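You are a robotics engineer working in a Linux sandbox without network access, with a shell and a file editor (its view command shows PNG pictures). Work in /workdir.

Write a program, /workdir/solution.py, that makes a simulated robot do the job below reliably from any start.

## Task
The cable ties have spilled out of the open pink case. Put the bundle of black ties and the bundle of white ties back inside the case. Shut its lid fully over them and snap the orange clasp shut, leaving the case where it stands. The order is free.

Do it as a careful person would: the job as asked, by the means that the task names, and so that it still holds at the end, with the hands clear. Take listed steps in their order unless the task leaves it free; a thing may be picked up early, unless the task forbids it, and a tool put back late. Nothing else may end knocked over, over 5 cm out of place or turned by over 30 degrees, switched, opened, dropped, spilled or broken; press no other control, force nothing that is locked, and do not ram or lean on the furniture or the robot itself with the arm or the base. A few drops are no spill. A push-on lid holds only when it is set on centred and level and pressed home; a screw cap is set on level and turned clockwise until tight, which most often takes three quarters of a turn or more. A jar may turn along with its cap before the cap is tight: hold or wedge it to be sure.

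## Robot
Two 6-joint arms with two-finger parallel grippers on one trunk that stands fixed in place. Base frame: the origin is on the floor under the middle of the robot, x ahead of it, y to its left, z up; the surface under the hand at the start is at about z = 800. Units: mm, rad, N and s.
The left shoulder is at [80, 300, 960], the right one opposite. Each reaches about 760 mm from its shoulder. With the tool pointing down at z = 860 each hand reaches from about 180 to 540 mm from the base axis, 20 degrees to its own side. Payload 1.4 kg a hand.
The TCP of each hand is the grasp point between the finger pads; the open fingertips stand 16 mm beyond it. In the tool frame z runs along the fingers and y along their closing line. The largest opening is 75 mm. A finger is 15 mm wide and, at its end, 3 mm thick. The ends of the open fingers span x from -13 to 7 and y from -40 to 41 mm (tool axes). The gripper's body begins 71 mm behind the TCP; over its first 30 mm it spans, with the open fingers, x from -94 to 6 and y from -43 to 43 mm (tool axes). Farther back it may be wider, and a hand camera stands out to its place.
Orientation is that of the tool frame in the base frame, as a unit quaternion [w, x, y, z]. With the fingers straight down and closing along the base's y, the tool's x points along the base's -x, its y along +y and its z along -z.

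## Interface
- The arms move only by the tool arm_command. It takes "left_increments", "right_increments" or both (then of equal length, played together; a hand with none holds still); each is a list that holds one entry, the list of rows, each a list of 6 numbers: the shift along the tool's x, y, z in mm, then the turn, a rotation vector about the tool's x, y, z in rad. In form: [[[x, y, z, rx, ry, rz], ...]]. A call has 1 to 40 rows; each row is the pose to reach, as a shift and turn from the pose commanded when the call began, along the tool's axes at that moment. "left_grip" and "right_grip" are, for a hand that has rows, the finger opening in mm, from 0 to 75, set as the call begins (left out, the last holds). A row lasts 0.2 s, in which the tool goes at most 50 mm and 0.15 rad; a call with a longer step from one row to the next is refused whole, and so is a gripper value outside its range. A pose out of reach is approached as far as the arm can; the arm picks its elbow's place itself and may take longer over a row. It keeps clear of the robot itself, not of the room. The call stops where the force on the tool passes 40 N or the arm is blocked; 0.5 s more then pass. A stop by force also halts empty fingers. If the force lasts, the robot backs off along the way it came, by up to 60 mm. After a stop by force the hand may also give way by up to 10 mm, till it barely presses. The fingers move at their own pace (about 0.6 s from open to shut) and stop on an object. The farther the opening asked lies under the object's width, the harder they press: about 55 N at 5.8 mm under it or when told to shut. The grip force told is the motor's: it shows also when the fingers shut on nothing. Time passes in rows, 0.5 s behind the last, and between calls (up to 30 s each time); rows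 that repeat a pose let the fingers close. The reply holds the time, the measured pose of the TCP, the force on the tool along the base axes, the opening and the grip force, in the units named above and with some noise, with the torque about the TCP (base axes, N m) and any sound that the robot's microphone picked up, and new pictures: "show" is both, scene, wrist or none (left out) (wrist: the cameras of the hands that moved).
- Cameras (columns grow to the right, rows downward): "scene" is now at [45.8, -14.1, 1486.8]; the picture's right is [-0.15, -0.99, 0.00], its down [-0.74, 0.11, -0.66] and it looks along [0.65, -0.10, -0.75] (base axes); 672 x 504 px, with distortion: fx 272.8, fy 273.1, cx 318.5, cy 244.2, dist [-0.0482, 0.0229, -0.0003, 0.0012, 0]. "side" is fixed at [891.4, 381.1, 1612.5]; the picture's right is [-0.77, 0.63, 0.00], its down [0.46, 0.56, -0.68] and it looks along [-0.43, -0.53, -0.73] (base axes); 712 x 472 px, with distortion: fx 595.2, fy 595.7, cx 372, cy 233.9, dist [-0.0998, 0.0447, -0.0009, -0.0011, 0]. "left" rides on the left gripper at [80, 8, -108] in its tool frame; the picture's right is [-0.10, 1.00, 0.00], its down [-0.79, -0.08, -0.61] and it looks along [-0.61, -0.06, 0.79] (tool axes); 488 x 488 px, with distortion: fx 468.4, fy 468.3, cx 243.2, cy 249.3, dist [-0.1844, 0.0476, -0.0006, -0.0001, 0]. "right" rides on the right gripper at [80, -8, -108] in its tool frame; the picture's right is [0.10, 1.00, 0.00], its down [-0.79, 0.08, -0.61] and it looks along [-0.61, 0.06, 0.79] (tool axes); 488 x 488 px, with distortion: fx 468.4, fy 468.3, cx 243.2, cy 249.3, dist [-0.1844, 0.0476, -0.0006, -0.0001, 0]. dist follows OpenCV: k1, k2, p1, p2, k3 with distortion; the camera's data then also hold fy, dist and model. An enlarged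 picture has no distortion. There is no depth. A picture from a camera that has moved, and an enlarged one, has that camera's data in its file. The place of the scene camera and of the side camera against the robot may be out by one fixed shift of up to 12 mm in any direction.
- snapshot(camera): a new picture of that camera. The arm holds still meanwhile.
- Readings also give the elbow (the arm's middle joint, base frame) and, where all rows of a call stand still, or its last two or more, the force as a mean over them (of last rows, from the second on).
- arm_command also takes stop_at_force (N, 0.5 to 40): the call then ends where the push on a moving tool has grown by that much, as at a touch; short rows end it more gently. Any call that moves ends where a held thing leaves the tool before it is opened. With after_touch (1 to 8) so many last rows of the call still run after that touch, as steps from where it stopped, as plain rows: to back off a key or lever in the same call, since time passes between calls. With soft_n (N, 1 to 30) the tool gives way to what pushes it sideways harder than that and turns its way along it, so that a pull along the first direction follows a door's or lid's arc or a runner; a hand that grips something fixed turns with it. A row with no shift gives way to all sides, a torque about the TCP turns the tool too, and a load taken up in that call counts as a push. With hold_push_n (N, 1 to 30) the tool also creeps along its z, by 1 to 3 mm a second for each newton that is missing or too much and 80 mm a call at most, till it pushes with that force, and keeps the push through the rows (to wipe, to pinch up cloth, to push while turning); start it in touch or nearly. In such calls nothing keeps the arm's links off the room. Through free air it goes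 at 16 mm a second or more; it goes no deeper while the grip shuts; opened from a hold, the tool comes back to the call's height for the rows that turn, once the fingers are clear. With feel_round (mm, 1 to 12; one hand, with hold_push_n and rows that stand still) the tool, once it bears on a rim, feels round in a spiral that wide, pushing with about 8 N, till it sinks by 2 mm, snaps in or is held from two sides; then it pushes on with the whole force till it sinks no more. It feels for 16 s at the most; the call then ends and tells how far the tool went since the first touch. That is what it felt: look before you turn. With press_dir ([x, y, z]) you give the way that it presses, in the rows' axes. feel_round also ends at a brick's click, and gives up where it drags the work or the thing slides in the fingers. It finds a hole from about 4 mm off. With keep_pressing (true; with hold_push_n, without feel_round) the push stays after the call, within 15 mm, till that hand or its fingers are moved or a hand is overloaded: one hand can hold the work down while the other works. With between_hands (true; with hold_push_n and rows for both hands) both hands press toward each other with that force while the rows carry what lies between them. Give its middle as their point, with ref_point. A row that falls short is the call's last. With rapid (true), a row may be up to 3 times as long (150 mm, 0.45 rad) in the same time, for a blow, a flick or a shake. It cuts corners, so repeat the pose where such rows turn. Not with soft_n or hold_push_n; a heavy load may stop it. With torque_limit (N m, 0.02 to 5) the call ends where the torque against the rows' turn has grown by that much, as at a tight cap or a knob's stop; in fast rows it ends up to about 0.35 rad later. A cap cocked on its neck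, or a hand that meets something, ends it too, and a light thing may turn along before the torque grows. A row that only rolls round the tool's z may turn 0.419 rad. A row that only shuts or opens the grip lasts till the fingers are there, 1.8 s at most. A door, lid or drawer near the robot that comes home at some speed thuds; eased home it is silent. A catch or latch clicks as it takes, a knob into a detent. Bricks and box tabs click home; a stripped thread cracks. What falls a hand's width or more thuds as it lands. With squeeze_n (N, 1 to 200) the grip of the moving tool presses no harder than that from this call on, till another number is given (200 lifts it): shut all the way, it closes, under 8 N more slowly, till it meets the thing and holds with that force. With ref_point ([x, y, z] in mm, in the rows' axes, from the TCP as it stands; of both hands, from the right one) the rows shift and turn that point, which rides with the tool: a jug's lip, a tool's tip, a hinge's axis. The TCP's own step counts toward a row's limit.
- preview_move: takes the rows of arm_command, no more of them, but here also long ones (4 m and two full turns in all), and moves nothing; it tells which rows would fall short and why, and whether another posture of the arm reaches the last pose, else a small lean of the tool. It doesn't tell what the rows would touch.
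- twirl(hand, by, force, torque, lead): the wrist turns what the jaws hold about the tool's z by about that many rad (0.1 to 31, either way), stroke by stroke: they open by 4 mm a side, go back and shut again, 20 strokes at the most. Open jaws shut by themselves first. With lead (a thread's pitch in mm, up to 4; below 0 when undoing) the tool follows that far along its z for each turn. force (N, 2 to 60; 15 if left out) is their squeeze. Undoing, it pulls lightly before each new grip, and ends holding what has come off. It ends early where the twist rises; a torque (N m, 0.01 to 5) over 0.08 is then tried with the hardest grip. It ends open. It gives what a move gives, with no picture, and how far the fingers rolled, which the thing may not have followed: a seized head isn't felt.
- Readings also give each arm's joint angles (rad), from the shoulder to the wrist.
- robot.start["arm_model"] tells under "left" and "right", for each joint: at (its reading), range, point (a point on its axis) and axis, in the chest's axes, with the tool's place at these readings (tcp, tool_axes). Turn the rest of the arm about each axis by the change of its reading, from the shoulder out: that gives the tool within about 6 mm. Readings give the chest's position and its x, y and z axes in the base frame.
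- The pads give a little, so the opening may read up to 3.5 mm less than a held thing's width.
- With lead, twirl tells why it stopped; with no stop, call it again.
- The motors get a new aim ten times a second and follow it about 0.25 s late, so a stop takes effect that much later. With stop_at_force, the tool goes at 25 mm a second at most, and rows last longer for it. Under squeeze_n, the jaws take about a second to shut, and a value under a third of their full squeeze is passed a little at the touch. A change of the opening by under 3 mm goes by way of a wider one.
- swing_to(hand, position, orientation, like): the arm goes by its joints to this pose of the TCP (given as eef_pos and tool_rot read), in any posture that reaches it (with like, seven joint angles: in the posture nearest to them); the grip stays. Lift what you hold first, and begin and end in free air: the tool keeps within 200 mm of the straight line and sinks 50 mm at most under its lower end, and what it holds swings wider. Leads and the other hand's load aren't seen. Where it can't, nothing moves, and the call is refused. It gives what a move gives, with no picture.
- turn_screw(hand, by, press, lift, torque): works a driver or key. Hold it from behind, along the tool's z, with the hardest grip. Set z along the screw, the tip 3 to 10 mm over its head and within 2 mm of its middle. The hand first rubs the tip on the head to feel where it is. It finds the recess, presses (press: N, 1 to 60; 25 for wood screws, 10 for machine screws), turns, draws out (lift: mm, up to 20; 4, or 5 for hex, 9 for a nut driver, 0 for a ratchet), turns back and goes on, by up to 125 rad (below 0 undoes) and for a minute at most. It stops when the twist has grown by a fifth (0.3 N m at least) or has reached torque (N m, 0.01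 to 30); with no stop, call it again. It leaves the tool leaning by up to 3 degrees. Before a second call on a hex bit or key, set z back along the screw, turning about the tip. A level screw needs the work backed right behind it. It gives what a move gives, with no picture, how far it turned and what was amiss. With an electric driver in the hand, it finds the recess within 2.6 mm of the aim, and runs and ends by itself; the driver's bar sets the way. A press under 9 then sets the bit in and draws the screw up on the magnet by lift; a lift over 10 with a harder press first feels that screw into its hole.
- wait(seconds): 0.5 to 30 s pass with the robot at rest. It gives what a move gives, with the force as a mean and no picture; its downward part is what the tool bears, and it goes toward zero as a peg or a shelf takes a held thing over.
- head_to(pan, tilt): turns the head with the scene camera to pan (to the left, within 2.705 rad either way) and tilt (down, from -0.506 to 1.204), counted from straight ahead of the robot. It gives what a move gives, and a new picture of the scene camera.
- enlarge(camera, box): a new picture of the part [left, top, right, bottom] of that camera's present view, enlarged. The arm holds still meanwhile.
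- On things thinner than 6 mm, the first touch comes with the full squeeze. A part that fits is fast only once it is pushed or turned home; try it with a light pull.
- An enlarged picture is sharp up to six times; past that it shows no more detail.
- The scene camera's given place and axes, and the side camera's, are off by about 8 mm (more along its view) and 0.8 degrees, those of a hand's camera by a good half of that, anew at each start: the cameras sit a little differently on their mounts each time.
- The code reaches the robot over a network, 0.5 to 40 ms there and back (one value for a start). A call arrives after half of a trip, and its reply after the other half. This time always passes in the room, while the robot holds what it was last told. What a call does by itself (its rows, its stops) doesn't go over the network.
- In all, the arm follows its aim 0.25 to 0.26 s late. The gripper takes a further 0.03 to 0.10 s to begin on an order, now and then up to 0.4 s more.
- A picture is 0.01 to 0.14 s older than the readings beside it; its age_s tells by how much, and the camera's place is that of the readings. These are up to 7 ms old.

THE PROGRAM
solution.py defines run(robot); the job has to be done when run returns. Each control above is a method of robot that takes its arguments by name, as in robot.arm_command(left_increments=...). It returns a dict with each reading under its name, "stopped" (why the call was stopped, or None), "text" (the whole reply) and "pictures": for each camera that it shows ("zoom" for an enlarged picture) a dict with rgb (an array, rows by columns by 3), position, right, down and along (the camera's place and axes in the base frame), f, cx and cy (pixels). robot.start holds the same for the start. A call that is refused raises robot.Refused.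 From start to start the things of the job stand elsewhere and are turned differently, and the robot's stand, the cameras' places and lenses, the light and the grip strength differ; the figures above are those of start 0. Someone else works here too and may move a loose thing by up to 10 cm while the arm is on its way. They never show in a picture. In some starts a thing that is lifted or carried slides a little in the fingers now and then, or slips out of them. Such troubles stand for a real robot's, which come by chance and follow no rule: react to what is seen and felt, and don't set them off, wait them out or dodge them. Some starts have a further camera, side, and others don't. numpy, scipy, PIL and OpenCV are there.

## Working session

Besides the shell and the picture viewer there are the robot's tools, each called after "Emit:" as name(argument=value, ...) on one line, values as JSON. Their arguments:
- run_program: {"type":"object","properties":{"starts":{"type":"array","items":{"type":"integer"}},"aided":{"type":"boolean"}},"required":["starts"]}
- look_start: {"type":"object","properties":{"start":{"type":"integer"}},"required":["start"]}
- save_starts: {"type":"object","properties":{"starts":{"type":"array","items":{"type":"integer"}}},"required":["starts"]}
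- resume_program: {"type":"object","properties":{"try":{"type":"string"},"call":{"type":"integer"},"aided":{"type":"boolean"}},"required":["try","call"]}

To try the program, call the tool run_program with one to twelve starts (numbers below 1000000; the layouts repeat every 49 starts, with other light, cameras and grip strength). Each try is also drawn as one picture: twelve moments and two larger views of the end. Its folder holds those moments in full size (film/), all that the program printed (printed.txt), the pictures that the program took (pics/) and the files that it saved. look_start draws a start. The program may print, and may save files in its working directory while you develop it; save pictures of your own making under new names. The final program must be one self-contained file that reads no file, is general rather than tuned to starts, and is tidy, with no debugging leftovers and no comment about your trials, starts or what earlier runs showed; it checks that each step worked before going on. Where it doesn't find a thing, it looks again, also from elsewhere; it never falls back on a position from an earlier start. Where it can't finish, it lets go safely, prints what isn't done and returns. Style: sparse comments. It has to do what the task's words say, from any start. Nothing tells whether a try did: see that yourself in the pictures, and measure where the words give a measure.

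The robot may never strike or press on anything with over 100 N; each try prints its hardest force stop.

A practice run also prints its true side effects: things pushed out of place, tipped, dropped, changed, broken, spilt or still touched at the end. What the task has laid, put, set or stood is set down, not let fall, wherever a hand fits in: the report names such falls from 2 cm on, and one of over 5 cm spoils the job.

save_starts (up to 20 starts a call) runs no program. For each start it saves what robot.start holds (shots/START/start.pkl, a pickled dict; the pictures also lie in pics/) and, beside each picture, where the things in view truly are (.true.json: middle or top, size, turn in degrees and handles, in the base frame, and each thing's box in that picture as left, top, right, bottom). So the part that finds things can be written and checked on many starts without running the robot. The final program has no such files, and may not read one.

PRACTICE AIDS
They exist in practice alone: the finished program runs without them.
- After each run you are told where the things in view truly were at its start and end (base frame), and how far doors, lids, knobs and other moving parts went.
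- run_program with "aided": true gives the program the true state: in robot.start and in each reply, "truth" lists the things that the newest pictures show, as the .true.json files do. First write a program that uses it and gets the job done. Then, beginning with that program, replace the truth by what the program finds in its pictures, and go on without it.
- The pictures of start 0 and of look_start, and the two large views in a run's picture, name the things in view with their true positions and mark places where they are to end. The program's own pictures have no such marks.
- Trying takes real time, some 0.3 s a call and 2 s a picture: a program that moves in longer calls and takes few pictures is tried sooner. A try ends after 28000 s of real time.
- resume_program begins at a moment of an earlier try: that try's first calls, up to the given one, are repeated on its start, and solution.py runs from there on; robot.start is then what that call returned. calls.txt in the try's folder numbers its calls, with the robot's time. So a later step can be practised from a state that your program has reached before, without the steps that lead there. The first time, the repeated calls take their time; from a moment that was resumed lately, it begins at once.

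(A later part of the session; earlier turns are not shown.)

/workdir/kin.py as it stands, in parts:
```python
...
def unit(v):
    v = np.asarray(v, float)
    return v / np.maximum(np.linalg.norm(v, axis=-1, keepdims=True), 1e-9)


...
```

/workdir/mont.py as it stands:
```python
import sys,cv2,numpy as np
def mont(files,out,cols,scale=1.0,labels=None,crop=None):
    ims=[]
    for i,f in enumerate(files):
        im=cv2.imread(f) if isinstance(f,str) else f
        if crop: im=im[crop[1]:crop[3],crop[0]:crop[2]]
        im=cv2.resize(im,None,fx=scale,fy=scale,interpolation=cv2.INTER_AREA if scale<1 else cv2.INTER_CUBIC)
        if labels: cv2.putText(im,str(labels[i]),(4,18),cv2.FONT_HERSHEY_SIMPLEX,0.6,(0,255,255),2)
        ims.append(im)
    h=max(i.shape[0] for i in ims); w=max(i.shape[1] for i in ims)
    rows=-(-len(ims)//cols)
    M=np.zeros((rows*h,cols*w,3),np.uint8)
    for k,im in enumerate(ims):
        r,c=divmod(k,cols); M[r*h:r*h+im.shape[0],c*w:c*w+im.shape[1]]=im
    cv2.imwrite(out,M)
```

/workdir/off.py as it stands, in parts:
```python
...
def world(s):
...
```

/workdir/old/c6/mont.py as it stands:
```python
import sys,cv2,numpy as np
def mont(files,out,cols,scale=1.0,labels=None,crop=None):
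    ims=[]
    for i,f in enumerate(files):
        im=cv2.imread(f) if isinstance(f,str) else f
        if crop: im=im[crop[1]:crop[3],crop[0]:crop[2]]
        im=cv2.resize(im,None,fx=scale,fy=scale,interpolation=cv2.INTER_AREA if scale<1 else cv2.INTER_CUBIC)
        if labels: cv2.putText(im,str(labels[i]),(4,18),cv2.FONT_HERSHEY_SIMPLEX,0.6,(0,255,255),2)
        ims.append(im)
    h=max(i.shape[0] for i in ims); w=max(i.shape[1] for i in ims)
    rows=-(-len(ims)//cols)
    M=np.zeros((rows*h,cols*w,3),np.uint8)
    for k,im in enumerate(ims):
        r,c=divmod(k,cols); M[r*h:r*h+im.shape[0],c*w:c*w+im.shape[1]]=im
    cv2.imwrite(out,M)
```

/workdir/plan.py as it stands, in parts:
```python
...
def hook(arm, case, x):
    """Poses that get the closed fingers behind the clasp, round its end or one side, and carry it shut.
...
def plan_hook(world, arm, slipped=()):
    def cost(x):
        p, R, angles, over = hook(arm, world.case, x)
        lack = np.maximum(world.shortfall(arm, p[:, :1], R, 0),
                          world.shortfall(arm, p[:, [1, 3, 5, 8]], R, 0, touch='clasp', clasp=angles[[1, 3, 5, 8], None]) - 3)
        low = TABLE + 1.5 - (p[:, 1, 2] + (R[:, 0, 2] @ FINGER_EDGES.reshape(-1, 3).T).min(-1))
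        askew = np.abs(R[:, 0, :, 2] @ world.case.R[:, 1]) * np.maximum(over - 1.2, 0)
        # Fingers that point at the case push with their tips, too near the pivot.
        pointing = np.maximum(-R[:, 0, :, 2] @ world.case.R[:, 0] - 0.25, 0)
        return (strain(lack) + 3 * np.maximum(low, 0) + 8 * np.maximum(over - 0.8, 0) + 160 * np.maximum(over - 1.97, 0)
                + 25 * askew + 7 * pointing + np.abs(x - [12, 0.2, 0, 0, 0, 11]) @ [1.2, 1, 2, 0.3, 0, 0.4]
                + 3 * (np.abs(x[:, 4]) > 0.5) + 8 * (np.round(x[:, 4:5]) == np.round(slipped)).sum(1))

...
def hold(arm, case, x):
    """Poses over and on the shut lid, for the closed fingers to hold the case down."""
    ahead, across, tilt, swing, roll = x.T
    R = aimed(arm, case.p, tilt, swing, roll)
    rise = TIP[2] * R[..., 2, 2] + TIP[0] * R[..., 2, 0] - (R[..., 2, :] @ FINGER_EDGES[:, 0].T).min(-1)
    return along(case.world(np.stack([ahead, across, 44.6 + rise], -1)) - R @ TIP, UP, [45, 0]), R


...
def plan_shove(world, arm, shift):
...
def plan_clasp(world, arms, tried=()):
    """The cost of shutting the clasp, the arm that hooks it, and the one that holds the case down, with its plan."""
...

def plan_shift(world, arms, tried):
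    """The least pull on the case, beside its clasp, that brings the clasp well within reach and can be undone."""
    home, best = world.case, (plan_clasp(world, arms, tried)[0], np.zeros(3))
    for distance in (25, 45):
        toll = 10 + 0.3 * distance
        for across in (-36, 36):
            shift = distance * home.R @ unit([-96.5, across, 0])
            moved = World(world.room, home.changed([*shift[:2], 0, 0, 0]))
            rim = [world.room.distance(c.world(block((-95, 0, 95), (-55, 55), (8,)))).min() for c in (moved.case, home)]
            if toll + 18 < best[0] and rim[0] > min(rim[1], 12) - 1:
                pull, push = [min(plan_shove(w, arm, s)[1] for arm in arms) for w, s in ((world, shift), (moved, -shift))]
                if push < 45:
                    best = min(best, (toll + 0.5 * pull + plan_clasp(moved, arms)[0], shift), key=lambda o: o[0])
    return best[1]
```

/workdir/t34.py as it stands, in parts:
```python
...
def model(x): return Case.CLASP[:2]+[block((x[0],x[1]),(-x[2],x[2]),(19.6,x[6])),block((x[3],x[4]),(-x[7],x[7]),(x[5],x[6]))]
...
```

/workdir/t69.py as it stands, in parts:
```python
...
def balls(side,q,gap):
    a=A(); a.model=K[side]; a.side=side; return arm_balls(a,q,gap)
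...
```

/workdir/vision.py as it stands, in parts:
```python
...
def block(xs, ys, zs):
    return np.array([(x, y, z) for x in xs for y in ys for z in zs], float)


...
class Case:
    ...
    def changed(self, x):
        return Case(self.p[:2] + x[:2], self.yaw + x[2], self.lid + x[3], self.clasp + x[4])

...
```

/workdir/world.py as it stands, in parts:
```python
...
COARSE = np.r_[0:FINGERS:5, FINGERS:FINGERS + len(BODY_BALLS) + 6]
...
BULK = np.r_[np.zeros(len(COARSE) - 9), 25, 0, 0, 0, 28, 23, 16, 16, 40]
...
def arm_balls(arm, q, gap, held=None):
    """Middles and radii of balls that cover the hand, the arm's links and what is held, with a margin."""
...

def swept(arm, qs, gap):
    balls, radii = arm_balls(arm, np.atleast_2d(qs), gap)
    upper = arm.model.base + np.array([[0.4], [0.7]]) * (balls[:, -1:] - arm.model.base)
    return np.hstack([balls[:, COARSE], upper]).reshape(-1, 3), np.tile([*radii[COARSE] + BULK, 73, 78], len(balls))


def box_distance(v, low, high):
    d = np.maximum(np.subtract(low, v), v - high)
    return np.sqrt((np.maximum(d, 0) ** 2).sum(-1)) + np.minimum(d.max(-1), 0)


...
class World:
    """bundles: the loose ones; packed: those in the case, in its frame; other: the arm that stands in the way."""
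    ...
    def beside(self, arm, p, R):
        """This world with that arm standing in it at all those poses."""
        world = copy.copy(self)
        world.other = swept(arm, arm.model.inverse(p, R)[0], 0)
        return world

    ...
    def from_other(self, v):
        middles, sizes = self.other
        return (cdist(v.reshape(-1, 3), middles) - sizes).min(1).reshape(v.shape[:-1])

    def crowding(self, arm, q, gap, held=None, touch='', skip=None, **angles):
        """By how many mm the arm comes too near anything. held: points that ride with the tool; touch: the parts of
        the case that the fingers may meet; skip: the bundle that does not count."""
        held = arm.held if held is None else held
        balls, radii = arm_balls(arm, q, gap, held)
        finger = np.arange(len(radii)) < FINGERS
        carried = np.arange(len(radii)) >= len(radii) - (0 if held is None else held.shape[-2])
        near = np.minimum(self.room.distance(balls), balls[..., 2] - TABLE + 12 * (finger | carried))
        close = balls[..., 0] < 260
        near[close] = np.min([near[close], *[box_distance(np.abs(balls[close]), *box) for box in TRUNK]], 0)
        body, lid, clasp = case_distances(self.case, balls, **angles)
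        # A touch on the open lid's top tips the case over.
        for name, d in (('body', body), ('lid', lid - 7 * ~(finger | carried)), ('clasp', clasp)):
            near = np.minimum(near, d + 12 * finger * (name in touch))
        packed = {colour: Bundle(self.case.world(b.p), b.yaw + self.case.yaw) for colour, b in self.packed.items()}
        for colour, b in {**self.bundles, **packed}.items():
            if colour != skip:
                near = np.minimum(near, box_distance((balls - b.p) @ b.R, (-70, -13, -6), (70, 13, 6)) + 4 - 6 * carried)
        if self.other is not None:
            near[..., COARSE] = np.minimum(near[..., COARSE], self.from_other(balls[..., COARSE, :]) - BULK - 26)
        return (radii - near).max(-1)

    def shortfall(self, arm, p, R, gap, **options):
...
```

```bash
cd /workdir && python3 - <<'EOF'
s=open('world.py').read()
old=s[s.index("def swept("):s.index("def box_distance")]
new='''def bulk(arm, balls, radii):
    """The fewer, larger balls that keep one arm away from the other."""
    upper = arm.model.base + np.array([[0.4], [0.7]]) * (balls[..., COARSE[-1:], :] - arm.model.base)
    return np.concatenate([balls[..., COARSE, :], upper], -2), np.r_[radii[COARSE] + BULK, 73, 78]


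def swept(arm, qs, gap):
    middles, sizes = bulk(arm, *arm_balls(arm, np.atleast_2d(qs), gap))
    return middles.reshape(-1, 3), np.tile(sizes, len(middles))


'''
s=s.replace(old,new)
s=s.replace('''        if self.other is not None:
            near[..., COARSE] = np.minimum(near[..., COARSE], self.from_other(balls[..., COARSE, :]) - BULK - 26)
        return (radii - near).max(-1)
''','''        if self.other is None:
            return (radii - near).max(-1)
        middles, sizes = bulk(arm, balls, radii)
        return np.maximum((radii - near).max(-1), (sizes + 26 - self.from_other(middles)).max(-1))
''')
open('world.py','w').write(s)
s=open('plan.py').read()
s=s.replace("+ 3 * (np.abs(x[:, 4]) > 0.5) +","+ (3 + 40 * np.maximum(over - 1.35, 0)) * (np.abs(x[:, 4]) > 0.5) +")
open('plan.py','w').write(s)
EOF
cat t55.py; export OMP_NUM_THREADS=1; (python3 t55.py "[0,23,25,27,5,15,31,26]" > /tmp/a.txt) & python3 t55.py "[33,40,43,44,35,42,46,21]" > /tmp/b.txt; wait; cat /tmp/a.txt /tmp/b.txt
```

```text
from off import *
for s in eval(sys.argv[1]):
    w,arms=world(s); w.bundles={}; w.case.lid=0; t=time.time()
    c,worker,holder,y=plan_clasp(w,arms)
    if holder: w=w.beside(holder,*hold(holder,w.case,y))
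    x,c2=plan_hook(w,worker); p,R,_,over=hook(worker,w.case,x)
    print(s,'total %.0f'%c,worker.side,bool(holder),x,'cost %.0f over %.2f'%(c2,over),'z local',R[0][:,2]@w.case.R,'tips',w.case.local(p+R[0]@TIP)[[1,2,5,8]].round().tolist(),'%.0fs'%(time.time()-t),flush=True)
0 total 65 right True [ 4.03  0.77 -0.38 -0.11  0.16  7.  ] cost 61 over 2.15 z local [ 0.7   0.26 -0.66] tips [[148.0, 2.0, 22.0], [138.0, 2.0, 22.0], [126.0, 2.0, 38.0], [108.0, 2.0, 49.0]] 9s
23 total 65 right True [ 3.7   0.76 -0.31  1.66  1.17  7.95] cost 60 over 1.70 z local [ 0.72 -0.11 -0.69] tips [[133.0, -29.0, 12.0], [122.0, -16.0, 12.0], [116.0, -16.0, 27.0], [103.0, -16.0, 37.0]] 8s
25 total 51 right True [ 5.3   0.7  -0.21  1.77  0.61  8.45] cost 47 over 1.65 z local [ 0.66 -0.07 -0.75] tips [[135.0, -28.0, 11.0], [123.0, -15.0, 11.0], [118.0, -15.0, 26.0], [105.0, -16.0, 37.0]] 9s
27 total 8 right True [12.    0.84 -0.01  1.9  -0.45 10.71] cost 6 over 1.02 z local [-0.14  0.73 -0.67] tips [[146.0, 6.0, 5.0], [131.0, 6.0, 5.0], [122.0, 6.0, 23.0], [107.0, 6.0, 35.0]] 8s
5 total 12 right True [12.    0.9  -0.77  1.62  0.55 10.99] cost 8 over 0.76 z local [ 0.37  0.81 -0.45] tips [[141.0, -15.0, 6.0], [127.0, -2.0, 6.0], [126.0, -2.0, 23.0], [113.0, -1.0, 35.0]] 17s
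15 total 20 right True [12.    0.25 -0.46  0.13 -0.16  9.43] cost 17 over 1.80 z local [ 0.33  0.37 -0.87] tips [[150.0, -4.0, 7.0], [138.0, -4.0, 7.0], [129.0, -4.0, 26.0], [111.0, -4.0, 37.0]] 24s
31 total 9 left True [12.    1.1  -0.27 -0.96 -0.58 10.53] cost 8 over 0.76 z local [ 0.39 -0.81 -0.44] tips [[141.0, 15.0, 6.0], [127.0, 2.0, 6.0], [126.0, 3.0, 23.0], [113.0, 1.0, 35.0]] 14s
26 total 11 right True [11.34  0.64  0.38  0.68  0.66 11.  ] cost 10 over 1.11 z local [ 0.31  0.59 -0.75] tips [[143.0, -20.0, 5.0], [129.0, -7.0, 5.0], [126.0, -6.0, 21.0], [113.0, -2.0, 34.0]] 15s
33 total 87 right True [ 3.    0.74 -0.47  1.89  1.19  7.29] cost 79 over 1.77 z local [ 0.74 -0.17 -0.66] tips [[132.0, -29.0, 14.0], [122.0, -16.0, 14.0], [116.0, -16.0, 28.0], [102.0, -17.0, 38.0]] 8s
40 total 102 right False [ 3.06  0.69  0.1  -1.68 -1.2   9.67] cost 36 over 1.48 z local [ 0.63 -0.09 -0.77] tips [[134.0, 27.0, 11.0], [122.0, 14.0, 11.0], [117.0, 14.0, 27.0], [105.0, 14.0, 38.0]] 9s
43 total 108 right False [ 3.69  0.71 -0.07 -1.49 -0.61 11.  ] cost 39 over 1.53 z local [ 0.66 -0.04 -0.75] tips [[136.0, 27.0, 11.0], [122.0, 14.0, 11.0], [117.0, 14.0, 27.0], [105.0, 14.0, 38.0]] 12s
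44 total 69 right True [ 5.12  0.65 -0.49  1.75  0.81  7.38] cost 63 over 1.83 z local [ 0.67 -0.24 -0.7 ] tips [[133.0, -31.0, 12.0], [122.0, -18.0, 12.0], [116.0, -18.0, 27.0], [103.0, -19.0, 37.0]] 9s
35 total 18 right True [12.    0.02 -0.45  0.04 -0.04  7.07] cost 15 over 1.86 z local [ 0.43  0.06 -0.9 ] tips [[148.0, -5.0, 9.0], [138.0, -5.0, 9.0], [129.0, -5.0, 27.0], [111.0, -5.0, 39.0]] 21s
42 total 27 right True [ 3.66  0.98 -0.34 -0.38  0.75 10.34] cost 23 over 1.27 z local [ 0.05  0.85 -0.53] tips [[136.0, -24.0, 7.0], [123.0, -11.0, 7.0], [121.0, -9.0, 24.0], [109.0, -8.0, 35.0]] 12s
46 total 19 right True [12.    0.14 -0.45  0.06 -0.1   7.02] cost 16 over 1.83 z local [ 0.41  0.18 -0.89] tips [[148.0, -1.0, 9.0], [138.0, -1.0, 9.0], [128.0, -1.0, 27.0], [110.0, -1.0, 39.0]] 16s
21 total 5 left True [12.    0.84 -0.    0.93  0.17 10.11] cost 5 over 0.81 z local [-0.47  0.58 -0.66] tips [[145.0, 6.0, 6.0], [127.0, 6.0, 6.0], [118.0, 7.0, 25.0], [105.0, 8.0, 36.0]] 10s
```

```bash
cd /workdir && cat > t74.py <<'EOF'
from off import *
for s in eval(sys.argv[1]):
    w,arms=world(s); w.bundles={}; w.case.lid=0; t=time.time()
    for k in range(2):
        sh=plan_shift(w,arms,[])
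        w.case=w.case.changed([*sh[:2],0,0,0]); w.other=None
        c,worker,holder,y=plan_clasp(w,arms)
        w2=w.beside(holder,*hold(holder,w.case,y)) if holder else w
        x,c2=plan_hook(w2,worker); p,R,_,over=hook(worker,w.case,x)
        print(s,sh.round(),'total %.0f'%c,worker.side,y,x,'cost %.0f over %.2f'%(c2,over),'%.0fs'%(time.time()-t),flush=True)
        if not sh.any(): break
EOF
export OMP_NUM_THREADS=1; (python3 t74.py "[0,23,25]" > /tmp/a.txt) & python3 t74.py "[33,40,43,44]" > /tmp/b.txt; wait; cat /tmp/a.txt /tmp/b.txt
```

```text
0 [-16.  42.   0.] total 21 right [-30.95   0.29   0.75  -0.01  -1.8 ] [12.    0.68 -0.22  0.22  0.11 11.  ] cost 18 over 1.93 37s
0 [0. 0. 0.] total 21 right [-30.95   0.29   0.75  -0.01  -1.8 ] [12.    0.68 -0.22  0.22  0.11 11.  ] cost 18 over 1.93 52s
23 [0. 0. 0.] total 65 right [-78.     4.82   1.04   0.    -1.44] [ 3.7   0.76 -0.31  1.66  1.17  7.95] cost 60 over 1.70 45s
25 [0. 0. 0.] total 51 right [-57.27   0.46   1.06  -0.    -1.41] [ 5.3   0.7  -0.21  1.77  0.61  8.45] cost 47 over 1.65 42s
33 [-37.  26.   0.] total 42 right [-31.04   0.17   0.98   0.02  -1.53] [ 6.09  0.59 -0.29  1.9   0.65  9.27] cost 38 over 1.59 44s
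33 [0. 0. 0.] total 42 right [-31.04   0.17   0.98   0.02  -1.53] [ 6.09  0.59 -0.29  1.9   0.65  9.27] cost 38 over 1.59 90s
40 [-45.  -7.   0.] total 58 left [-74.41  -0.77   0.5   -0.02   0.25] [ 3.    1.1   0.29 -1.9  -0.92 11.  ] cost 55 over 0.86 50s
40 [0. 0. 0.] total 58 left [-74.41  -0.77   0.5   -0.02   0.25] [ 3.    1.1   0.29 -1.9  -0.92 11.  ] cost 55 over 0.86 77s
43 [-44.  10.   0.] total 18 right [-34.04  -0.13   1.19  -0.    -1.25] [12.    0.51 -0.13  1.72  0.06  8.93] cost 15 over 1.97 35s
43 [0. 0. 0.] total 18 right [-34.04  -0.13   1.19  -0.    -1.25] [12.    0.51 -0.13  1.72  0.06  8.93] cost 15 over 1.97 51s
44 [-38.  25.   0.] total 24 right [-33.93  -0.27   1.02   0.    -0.85] [12.    0.61 -0.2   1.88  0.4  11.  ] cost 22 over 2.02 47s
44 [0. 0. 0.] total 24 right [-33.93  -0.27   1.02   0.    -0.85] [12.    0.61 -0.2   1.88  0.4  11.  ] cost 22 over 2.02 63s
```

```bash
cd /workdir && python3 - <<'EOF'
s=open('plan.py').read()
old=s[s.index("def plan_shift("):]
new='''def plan_shift(world, arms, tried):
    """The least pull on the case, beside its clasp, that brings the clasp well within reach and can be undone."""
    def doubt(cost):
        return cost + max(cost - 27, 0)

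    home, best = world.case, (doubt(plan_clasp(world, arms, tried)[0]), np.zeros(3))
    for distance in (25, 45, 65, 85):
        toll = 10 + 0.3 * distance
        for across in (-36, 36):
            shift = distance * home.R @ unit([-96.5, across, 0])
            moved = World(world.room, home.changed([*shift[:2], 0, 0, 0]))
            rim = [world.room.distance(c.world(block((-95, 0, 95), (-55, 55), (8,)))).min() for c in (moved.case, home)]
            if toll + 18 < best[0] and rim[0] > min(rim[1], 12) - 1:
                pull, push = [min(plan_shove(w, arm, s)[1] for arm in arms) for w, s in ((world, shift), (moved, -shift))]
                if push < 45:
                    best = min(best, (toll + 0.5 * pull + doubt(plan_clasp(moved, arms)[0]), shift), key=lambda o: o[0])
                    DBG(distance, across, 'pull %.0f push %.0f clasp %.0f' % (pull, push, plan_clasp(moved, arms)[0]))
                else: DBG(distance, across, 'pull %.0f push %.0f' % (pull, push))
            else: DBG(distance, across, 'rim', rim)
    return best[1]
DBG=print
'''
open('plan.py','w').write(s.replace(old,new))
s=open('t74.py').read().replace('range(2)','range(1)'); open('t74.py','w').write(s)
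EOF
export OMP_NUM_THREADS=1; (python3 t74.py "[0,23,25,44]" > /tmp/a.txt) & python3 t74.py "[33,40,43]" > /tmp/b.txt; wait; cat /tmp/a.txt /tmp/b.txt
```

```text
25 -36 rim [np.float32(2.871258), np.float32(8.719343)]
25 36 pull 7 push 0 clasp 29
45 -36 pull 12 push 0 clasp 20
45 36 pull 9 push 0 clasp 21
65 -36 pull 7 push 0 clasp 17
65 36 pull 9 push 0 clasp 19
85 -36 rim [np.float32(35.123447), np.float32(8.719343)]
85 36 rim [np.float32(48.6132), np.float32(8.719343)]
0 [-16.  42.   0.] total 21 right [-30.95   0.29   0.75  -0.01  -1.8 ] [12.    0.68 -0.22  0.22  0.11 11.  ] cost 18 over 1.93 104s
25 -36 pull 11 push 1 clasp 55
25 36 pull 9 push 1 clasp 46
45 -36 pull 10 push 1 clasp 39
45 36 pull 9 push 1 clasp 37
65 -36 pull 10 push 1 clasp 21
65 36 pull 10 push 0 clasp 26
85 -36 pull 11 push 1 clasp 17
85 36 pull 10 push 1 clasp 16
23 [-64. -12.   0.] total 21 right [-32.21   0.83   1.07  -0.01  -1.19] [12.    0.56 -0.2   1.79 -0.13  7.47] cost 18 over 1.98 140s
25 -36 pull 7 push 1 clasp 42
25 36 pull 6 push 1 clasp 39
45 -36 pull 7 push 1 clasp 25
45 36 pull 6 push 0 clasp 30
65 -36 pull 9 push 1 clasp 17
65 36 pull 5 push 1 clasp 17
85 -36 rim [np.float32(30.193), np.float32(58.564735)]
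85 36 rim [np.float32(88.81179), np.float32(58.564735)]
25 [-60.  24.   0.] total 17 right [-36.75   0.63   1.01   0.03  -1.07] [12.    0.56 -0.14  1.77  0.38  9.07] cost 13 over 1.97 146s
25 -36 pull 7 push 1 clasp 46
25 36 pull 10 push 0 clasp 40
45 -36 pull 7 push 1 clasp 30
45 36 pull 7 push 1 clasp 24
65 -36 pull 6 push 1 clasp 21
65 36 pull 9 push 1 clasp 16
85 -36 rim [np.float32(22.505787), np.float32(33.539295)]
85 36 rim [np.float32(80.49734), np.float32(33.539295)]
44 [-54.  36.   0.] total 16 right [-39.57   0.35   0.92  -0.01  -1.07] [12.    0.53 -0.24  1.9   0.08 10.78] cost 12 over 1.97 127s
25 -36 pull 12 push 1 clasp 66
25 36 pull 15 push 1 clasp 54
45 -36 pull 13 push 1 clasp 51
45 36 pull 16 push 1 clasp 42
65 -36 pull 14 push 1 clasp 34
65 36 pull 16 push 1 clasp 32
85 -36 pull 16 push 1 clasp 26
85 36 pull 16 push 1 clasp 20
33 [-69.  49.   0.] total 20 right [-65.62  -0.68   0.52   0.01  -1.46] [12.    0.61 -0.07  1.9   0.05  9.75] cost 17 over 1.97 135s
25 -36 rim [np.float32(-0.4218682), np.float32(19.49099)]
25 36 pull 4 push 1 clasp 87
45 -36 rim [np.float32(-18.358028), np.float32(19.49099)]
45 36 pull 4 push 1 clasp 58
65 -36 rim [np.float32(-30.35127), np.float32(19.49099)]
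65 36 rim [np.float32(9.760875), np.float32(19.49099)]
85 -36 rim [np.float32(-40.408394), np.float32(19.49099)]
85 36 rim [np.float32(6.7141423), np.float32(19.49099)]
40 [-45.  -7.   0.] total 58 left [-74.41  -0.77   0.5   -0.02   0.25] [ 3.    1.1   0.29 -1.9  -0.92 11.  ] cost 55 over 0.86 74s
25 -36 rim [np.float32(-1.5175097), np.float32(11.873138)]
25 36 pull 6 push 1 clasp 28
45 -36 rim [np.float32(-7.487351), np.float32(11.873138)]
45 36 pull 7 push 1 clasp 18
65 -36 rim [np.float32(-16.139399), np.float32(11.873138)]
65 36 rim [np.float32(30.037996), np.float32(11.873138)]
85 -36 rim [np.float32(-25.361483), np.float32(11.873138)]
85 36 rim [np.float32(31.064157), np.float32(11.873138)]
43 [-44.  10.   0.] total 18 right [-34.04  -0.13   1.19  -0.    -1.25] [12.    0.51 -0.13  1.72  0.06  8.93] cost 15 over 1.97 60s
```

```bash
cd /workdir && grep -h -E "share|hook|clasp|slide" runs/033_start40/log.txt runs/032_start25/log.txt runs/032_start43/log.txt runs/030_start23/log.txt | cut -c1-170; ls shots/40 shots/40/pics | head -20; python3 - <<'EOF'
import cv2
from mont import mont
ims=[cv2.imread(f'/workdir/shots/{s}/pics/000_scene.png')[60:400,100:560] for s in (40,33,23,43)]
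mont(ims,'/workdir/v/pic.png',2,1.5,['40','33','23','43'])
EOF
```

```text
#95 lid -0.20171212229778077 case d[1. 0. 0.] dyaw 1.0 tilt 0 lid -0.0 clasp 70.0
#95 slide [-24.7  -3.7   0. ] case d[1. 0. 0.] dyaw 1.0 tilt 0 lid -0.0 clasp 70.0
#105 slide [-12.1  -0.9   0. ] case d[-12.  -3.   0.] dyaw 1.0 tilt 0 lid -0.0 clasp 70.0
#116 slide [-8.   0.1  0. ] case d[-16.  -4.   0.] dyaw 0.0 tilt 0 lid -0.0 clasp 70.0
#116 share 75 right [-77.61  38.     1.2   -0.47  -1.9 ]
#123 clasp 2.04 72.6098316374617 case d[-16.  -4.   0.] dyaw 1.0 tilt 0 lid -0.0 clasp 70.0
#123 hook [ 6.7   0.68 -0.35  1.48] 41 2.0844851072040855
#135 clasp 1.35 46.81488498913944 case d[-16.  -5.   0.] dyaw 1.0 tilt 0 lid -0.0 clasp 44.3
#135 hook [12.    0.82  0.   -0.61] 10 1.687365754307426
#145 clasp 2.3 24.70580698832543 case d[-16.  -5.   0.] dyaw 1.0 tilt 0 lid -0.0 clasp 24.3
#145 hook [12.    0.8   0.   -0.31] 7 1.2201828030800033
#155 clasp 1.5 1.8504335629202764 case d[-16.  -5.   0.] dyaw 1.0 tilt 0 lid -0.0 clasp 2.9
#160 clasp in survey 2.408433858482497 case d[-16.  -5.   0.] dyaw 1.0 tilt 0 lid -0.0 clasp 2.9
#160 slide [17.3  4.6  0. ] case d[-16.  -5.   0.] dyaw 1.0 tilt 0 lid -0.0 clasp 2.9
#170 slide [-1. -1.  0.] case d[2. 1. 0.] dyaw 1.0 tilt 0 lid -0.0 clasp 2.9
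#94 lid -0.1625939320368138 case d[ 1. -5.  0.] dyaw 0.0 tilt 0 lid -0.0 clasp 70.0
#94 slide [-42.3 -15.5   0. ] case d[ 1. -5.  0.] dyaw 0.0 tilt 0 lid -0.0 clasp 70.0
#104 slide [-9.7 -7.1  0. ] case d[-32. -14.   0.] dyaw 1.0 tilt 0 lid -0.0 clasp 70.0
#114 slide [ 3.5 -3.5  0. ] case d[-45. -17.   0.] dyaw 2.0 tilt 0 lid -0.0 clasp 70.0
#114 share 32 right [-63.32   0.48   0.85  -0.    -1.24]
#122 clasp 2.35 75.42110497217982 case d[-45. -17.   0.] dyaw 2.0 tilt 0 lid -0.0 clasp 70.0
#122 hook [ 9.13  0.65 -0.18  1.68] 47 2.1477431240866656
#132 clasp 1.88 30.889485348018912 case d[-50. -18.   0.] dyaw 2.0 tilt 0 lid -0.0 clasp 31.4
#132 hook [12.    0.81 -0.01 -0.33] 8 1.418646979030457
#144 clasp 0.69 1.1387702426320034 case d[-53. -18.   0.] dyaw 2.0 tilt 0 lid -0.0 clasp 0.0
#149 clasp in survey -1.2235245092266547 case d[-53. -18.   0.] dyaw 2.0 tilt 0 lid -0.0 clasp 0.0
#149 slide [53.5 12.9  0. ] case d[-53. -18.   0.] dyaw 2.0 tilt 0 lid -0.0 clasp 0.0
#161 slide [3.6 2.7 0. ] case d[-3. -8.  0.] dyaw 2.0 tilt 0 lid -0.0 clasp 0.0
#93 lid -0.36574387554010773 case d[ 0. -1.  0.] dyaw 0.0 tilt 0 lid -0.0 clasp 70.0
#93 slide [-44.    9.5   0. ] case d[ 0. -1.  0.] dyaw 0.0 tilt 0 lid -0.0 clasp 70.0
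#102 slide [ 0.5 10.1  0. ] case d[-45.   0.   0.] dyaw 0.0 tilt 0 lid -0.0 clasp 70.0
#102 share 18 right [-36.56   0.29   1.15  -0.    -1.75]
#111 clasp 2.69 74.77690752370769 case d[-44.   0.   0.] dyaw 0.0 tilt 0 lid -0.0 clasp 70.0
#111 hook [12.    0.55 -0.3   1.61] 25 2.0330357207652345
#123 clasp 1.82 -0.4319447453967088 case d[-45.  -1.   0.] dyaw 0.0 tilt 0 lid -0.0 clasp 0.0
#128 clasp in survey -0.599999080461305 case d[-45.   0.   0.] dyaw 0.0 tilt 0 lid -0.0 clasp 0.0
#128 slide [45.   0.7  0. ] case d[-45.   0.   0.] dyaw 0.0 tilt 0 lid -0.0 clasp 0.0
#138 slide [ 0.6 -0.4  0. ] case d[-1.  0.  0.] dyaw 0.0 tilt 0 lid -0.0 clasp 0.0
#66 lid 0.038607445835694 case d[ 0. -1.  0.] dyaw 0.0 tilt 0 lid -0.0 clasp 70.0
#66 slide [-44.2  -8.3   0. ] case d[ 0. -1.  0.] dyaw 0.0 tilt 0 lid -0.0 clasp 70.0
#75 slide [-10.9  -5.8   0. ] case d[-34.  -3.   0.] dyaw 0.0 tilt 0 lid -0.0 clasp 70.0
#85 slide [-0.4 -5.3  0. ] case d[-45.  -3.   0.] dyaw -1.0 tilt 0 lid -0.0 clasp 70.0
#85 share 43 right [-47.96   0.29   0.89   0.08  -1.12]
#91 share 57 right [-40.62   0.21   1.06   0.    -0.69]
#100 clasp 4.08 74.52605170705266 case d[-45.  -3.   0.] dyaw -1.0 tilt 0 lid -0.0 clasp 70.0
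#100 hook [10.08  0.68 -0.21  1.75] 50 2.1710299285104813
#110 clasp 5.84 26.737381721875355 case d[-48.  -3.   0.] dyaw -1.0 tilt 0 lid -0.0 clasp 33.9
#113 clasp 5.5 33.497387557347665 case d[-48.  -3.   0.] dyaw -1.0 tilt 0 lid -0.0 clasp 33.9
#113 hook [12.    0.85 -0.   -0.43] 9 1.5176908692015307
#123 clasp 1.37 1.0155629592796038 case d[-52.  -3.   0.] dyaw -1.0 tilt 0 lid -0.0 clasp 0.0
#128 clasp in survey -0.9462687640037578 case d[-52.  -3.   0.] dyaw -1.0 tilt 0 lid -0.0 clasp 0.0
#128 slide [51.2  2.7  0. ] case d[-52.  -3.   0.] dyaw -1.0 tilt 0 lid -0.0 clasp 0.0
#136 slide [9.4 1.8 0. ] case d[-10.  -2.   0.] dyaw -1.0 tilt 0 lid -0.0 clasp 0.0
shots/40:
pics
start.pkl

shots/40/pics:
000_left.json
000_left.png
000_left.true.json
000_right.json
000_right.png
000_right.true.json
000_scene.json
000_scene.png
000_scene.true.json
000_side.json
000_side.png
000_side.true.json
```

View /workdir/v/pic.png

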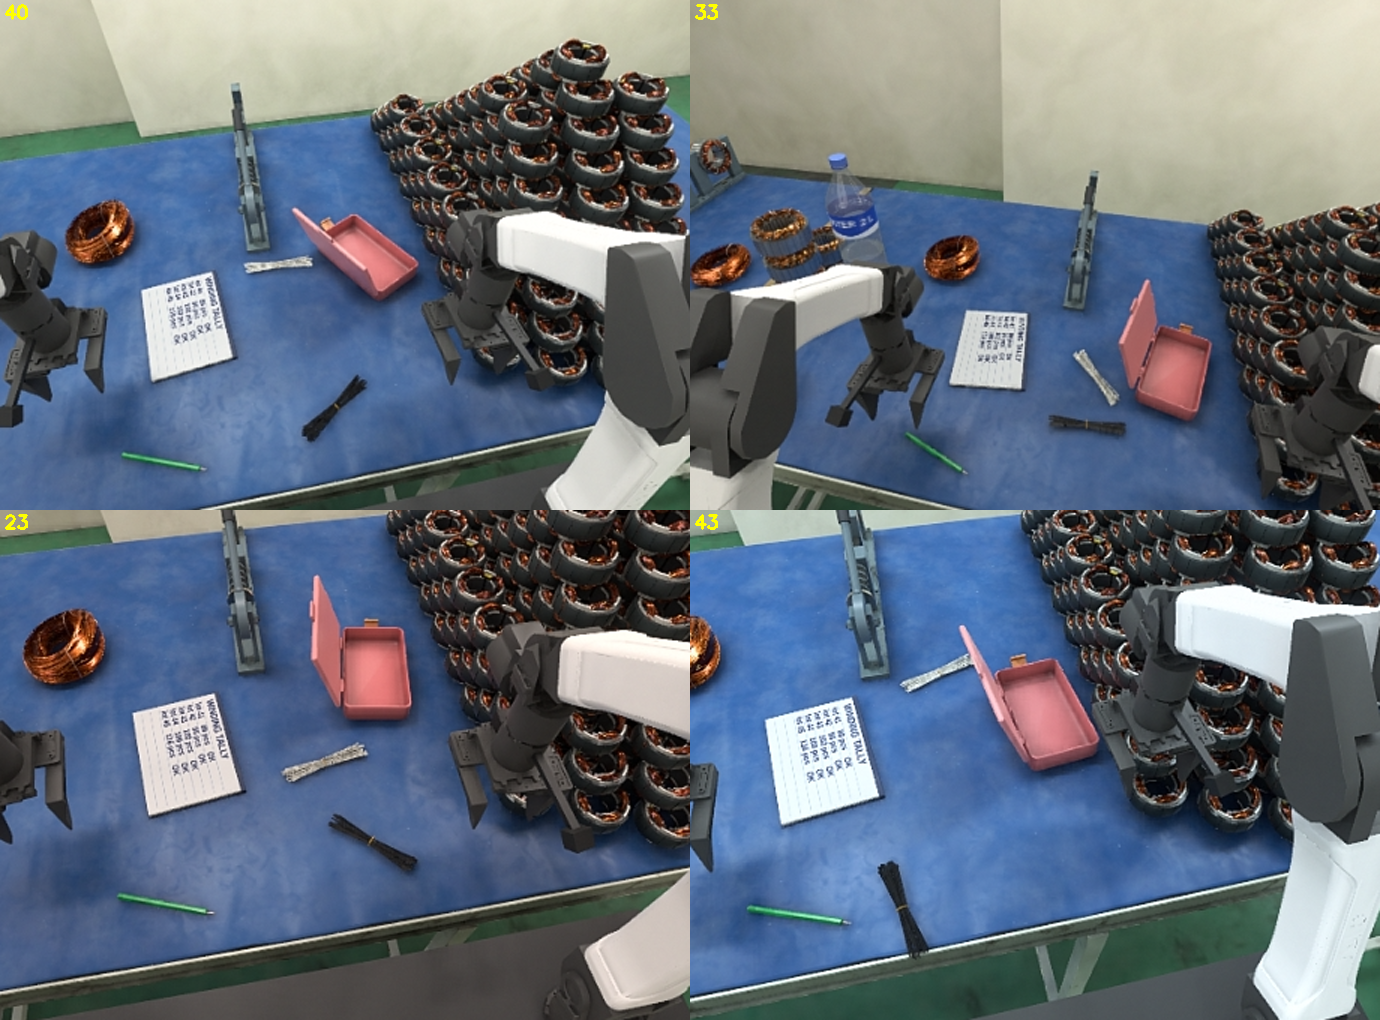

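```bash
cd /workdir && python3 - <<'EOF'
s=open('plan.py').read()
s=s.replace('''                    DBG(distance, across, 'pull %.0f push %.0f clasp %.0f' % (pull, push, plan_clasp(moved, arms)[0]))
                else: DBG(distance, across, 'pull %.0f push %.0f' % (pull, push))
            else: DBG(distance, across, 'rim', rim)
''','').replace("DBG=print\n","")
s=s.replace("min(rim[1], 12) - 1","min(rim[1], 7) - 1").replace("(3 + 40 * np.maximum(over - 1.35, 0))","(3 + 100 * np.maximum(over - 1.35, 0))")
open('plan.py','w').write(s)
EOF
tail -22 plan.py; python3 build.py kin vision arm world plan task spy2 exp10; mkdir -p old/c12; cp kin.py vision.py arm.py world.py plan.py task.py old/c12/
```

```text
                cost = plan_hook(world.beside(holder, *hold(holder, world.case, y)), worker)[1]
                options.append((toll + cost + more, worker, holder, y))
    return min(options, key=lambda o: o[0])


def plan_shift(world, arms, tried):
    """The least pull on the case, beside its clasp, that brings the clasp well within reach and can be undone."""
    def doubt(cost):
        return cost + max(cost - 27, 0)

    home, best = world.case, (doubt(plan_clasp(world, arms, tried)[0]), np.zeros(3))
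    for distance in (25, 45, 65, 85):
        toll = 10 + 0.3 * distance
        for across in (-36, 36):
            shift = distance * home.R @ unit([-96.5, across, 0])
            moved = World(world.room, home.changed([*shift[:2], 0, 0, 0]))
            rim = [world.room.distance(c.world(block((-95, 0, 95), (-55, 55), (8,)))).min() for c in (moved.case, home)]
            if toll + 18 < best[0] and rim[0] > min(rim[1], 7) - 1:
                pull, push = [min(plan_shove(w, arm, s)[1] for arm in arms) for w, s in ((world, shift), (moved, -shift))]
                if push < 45:
                    best = min(best, (toll + 0.5 * pull + doubt(plan_clasp(moved, arms)[0]), shift), key=lambda o: o[0])
    return best[1]
```

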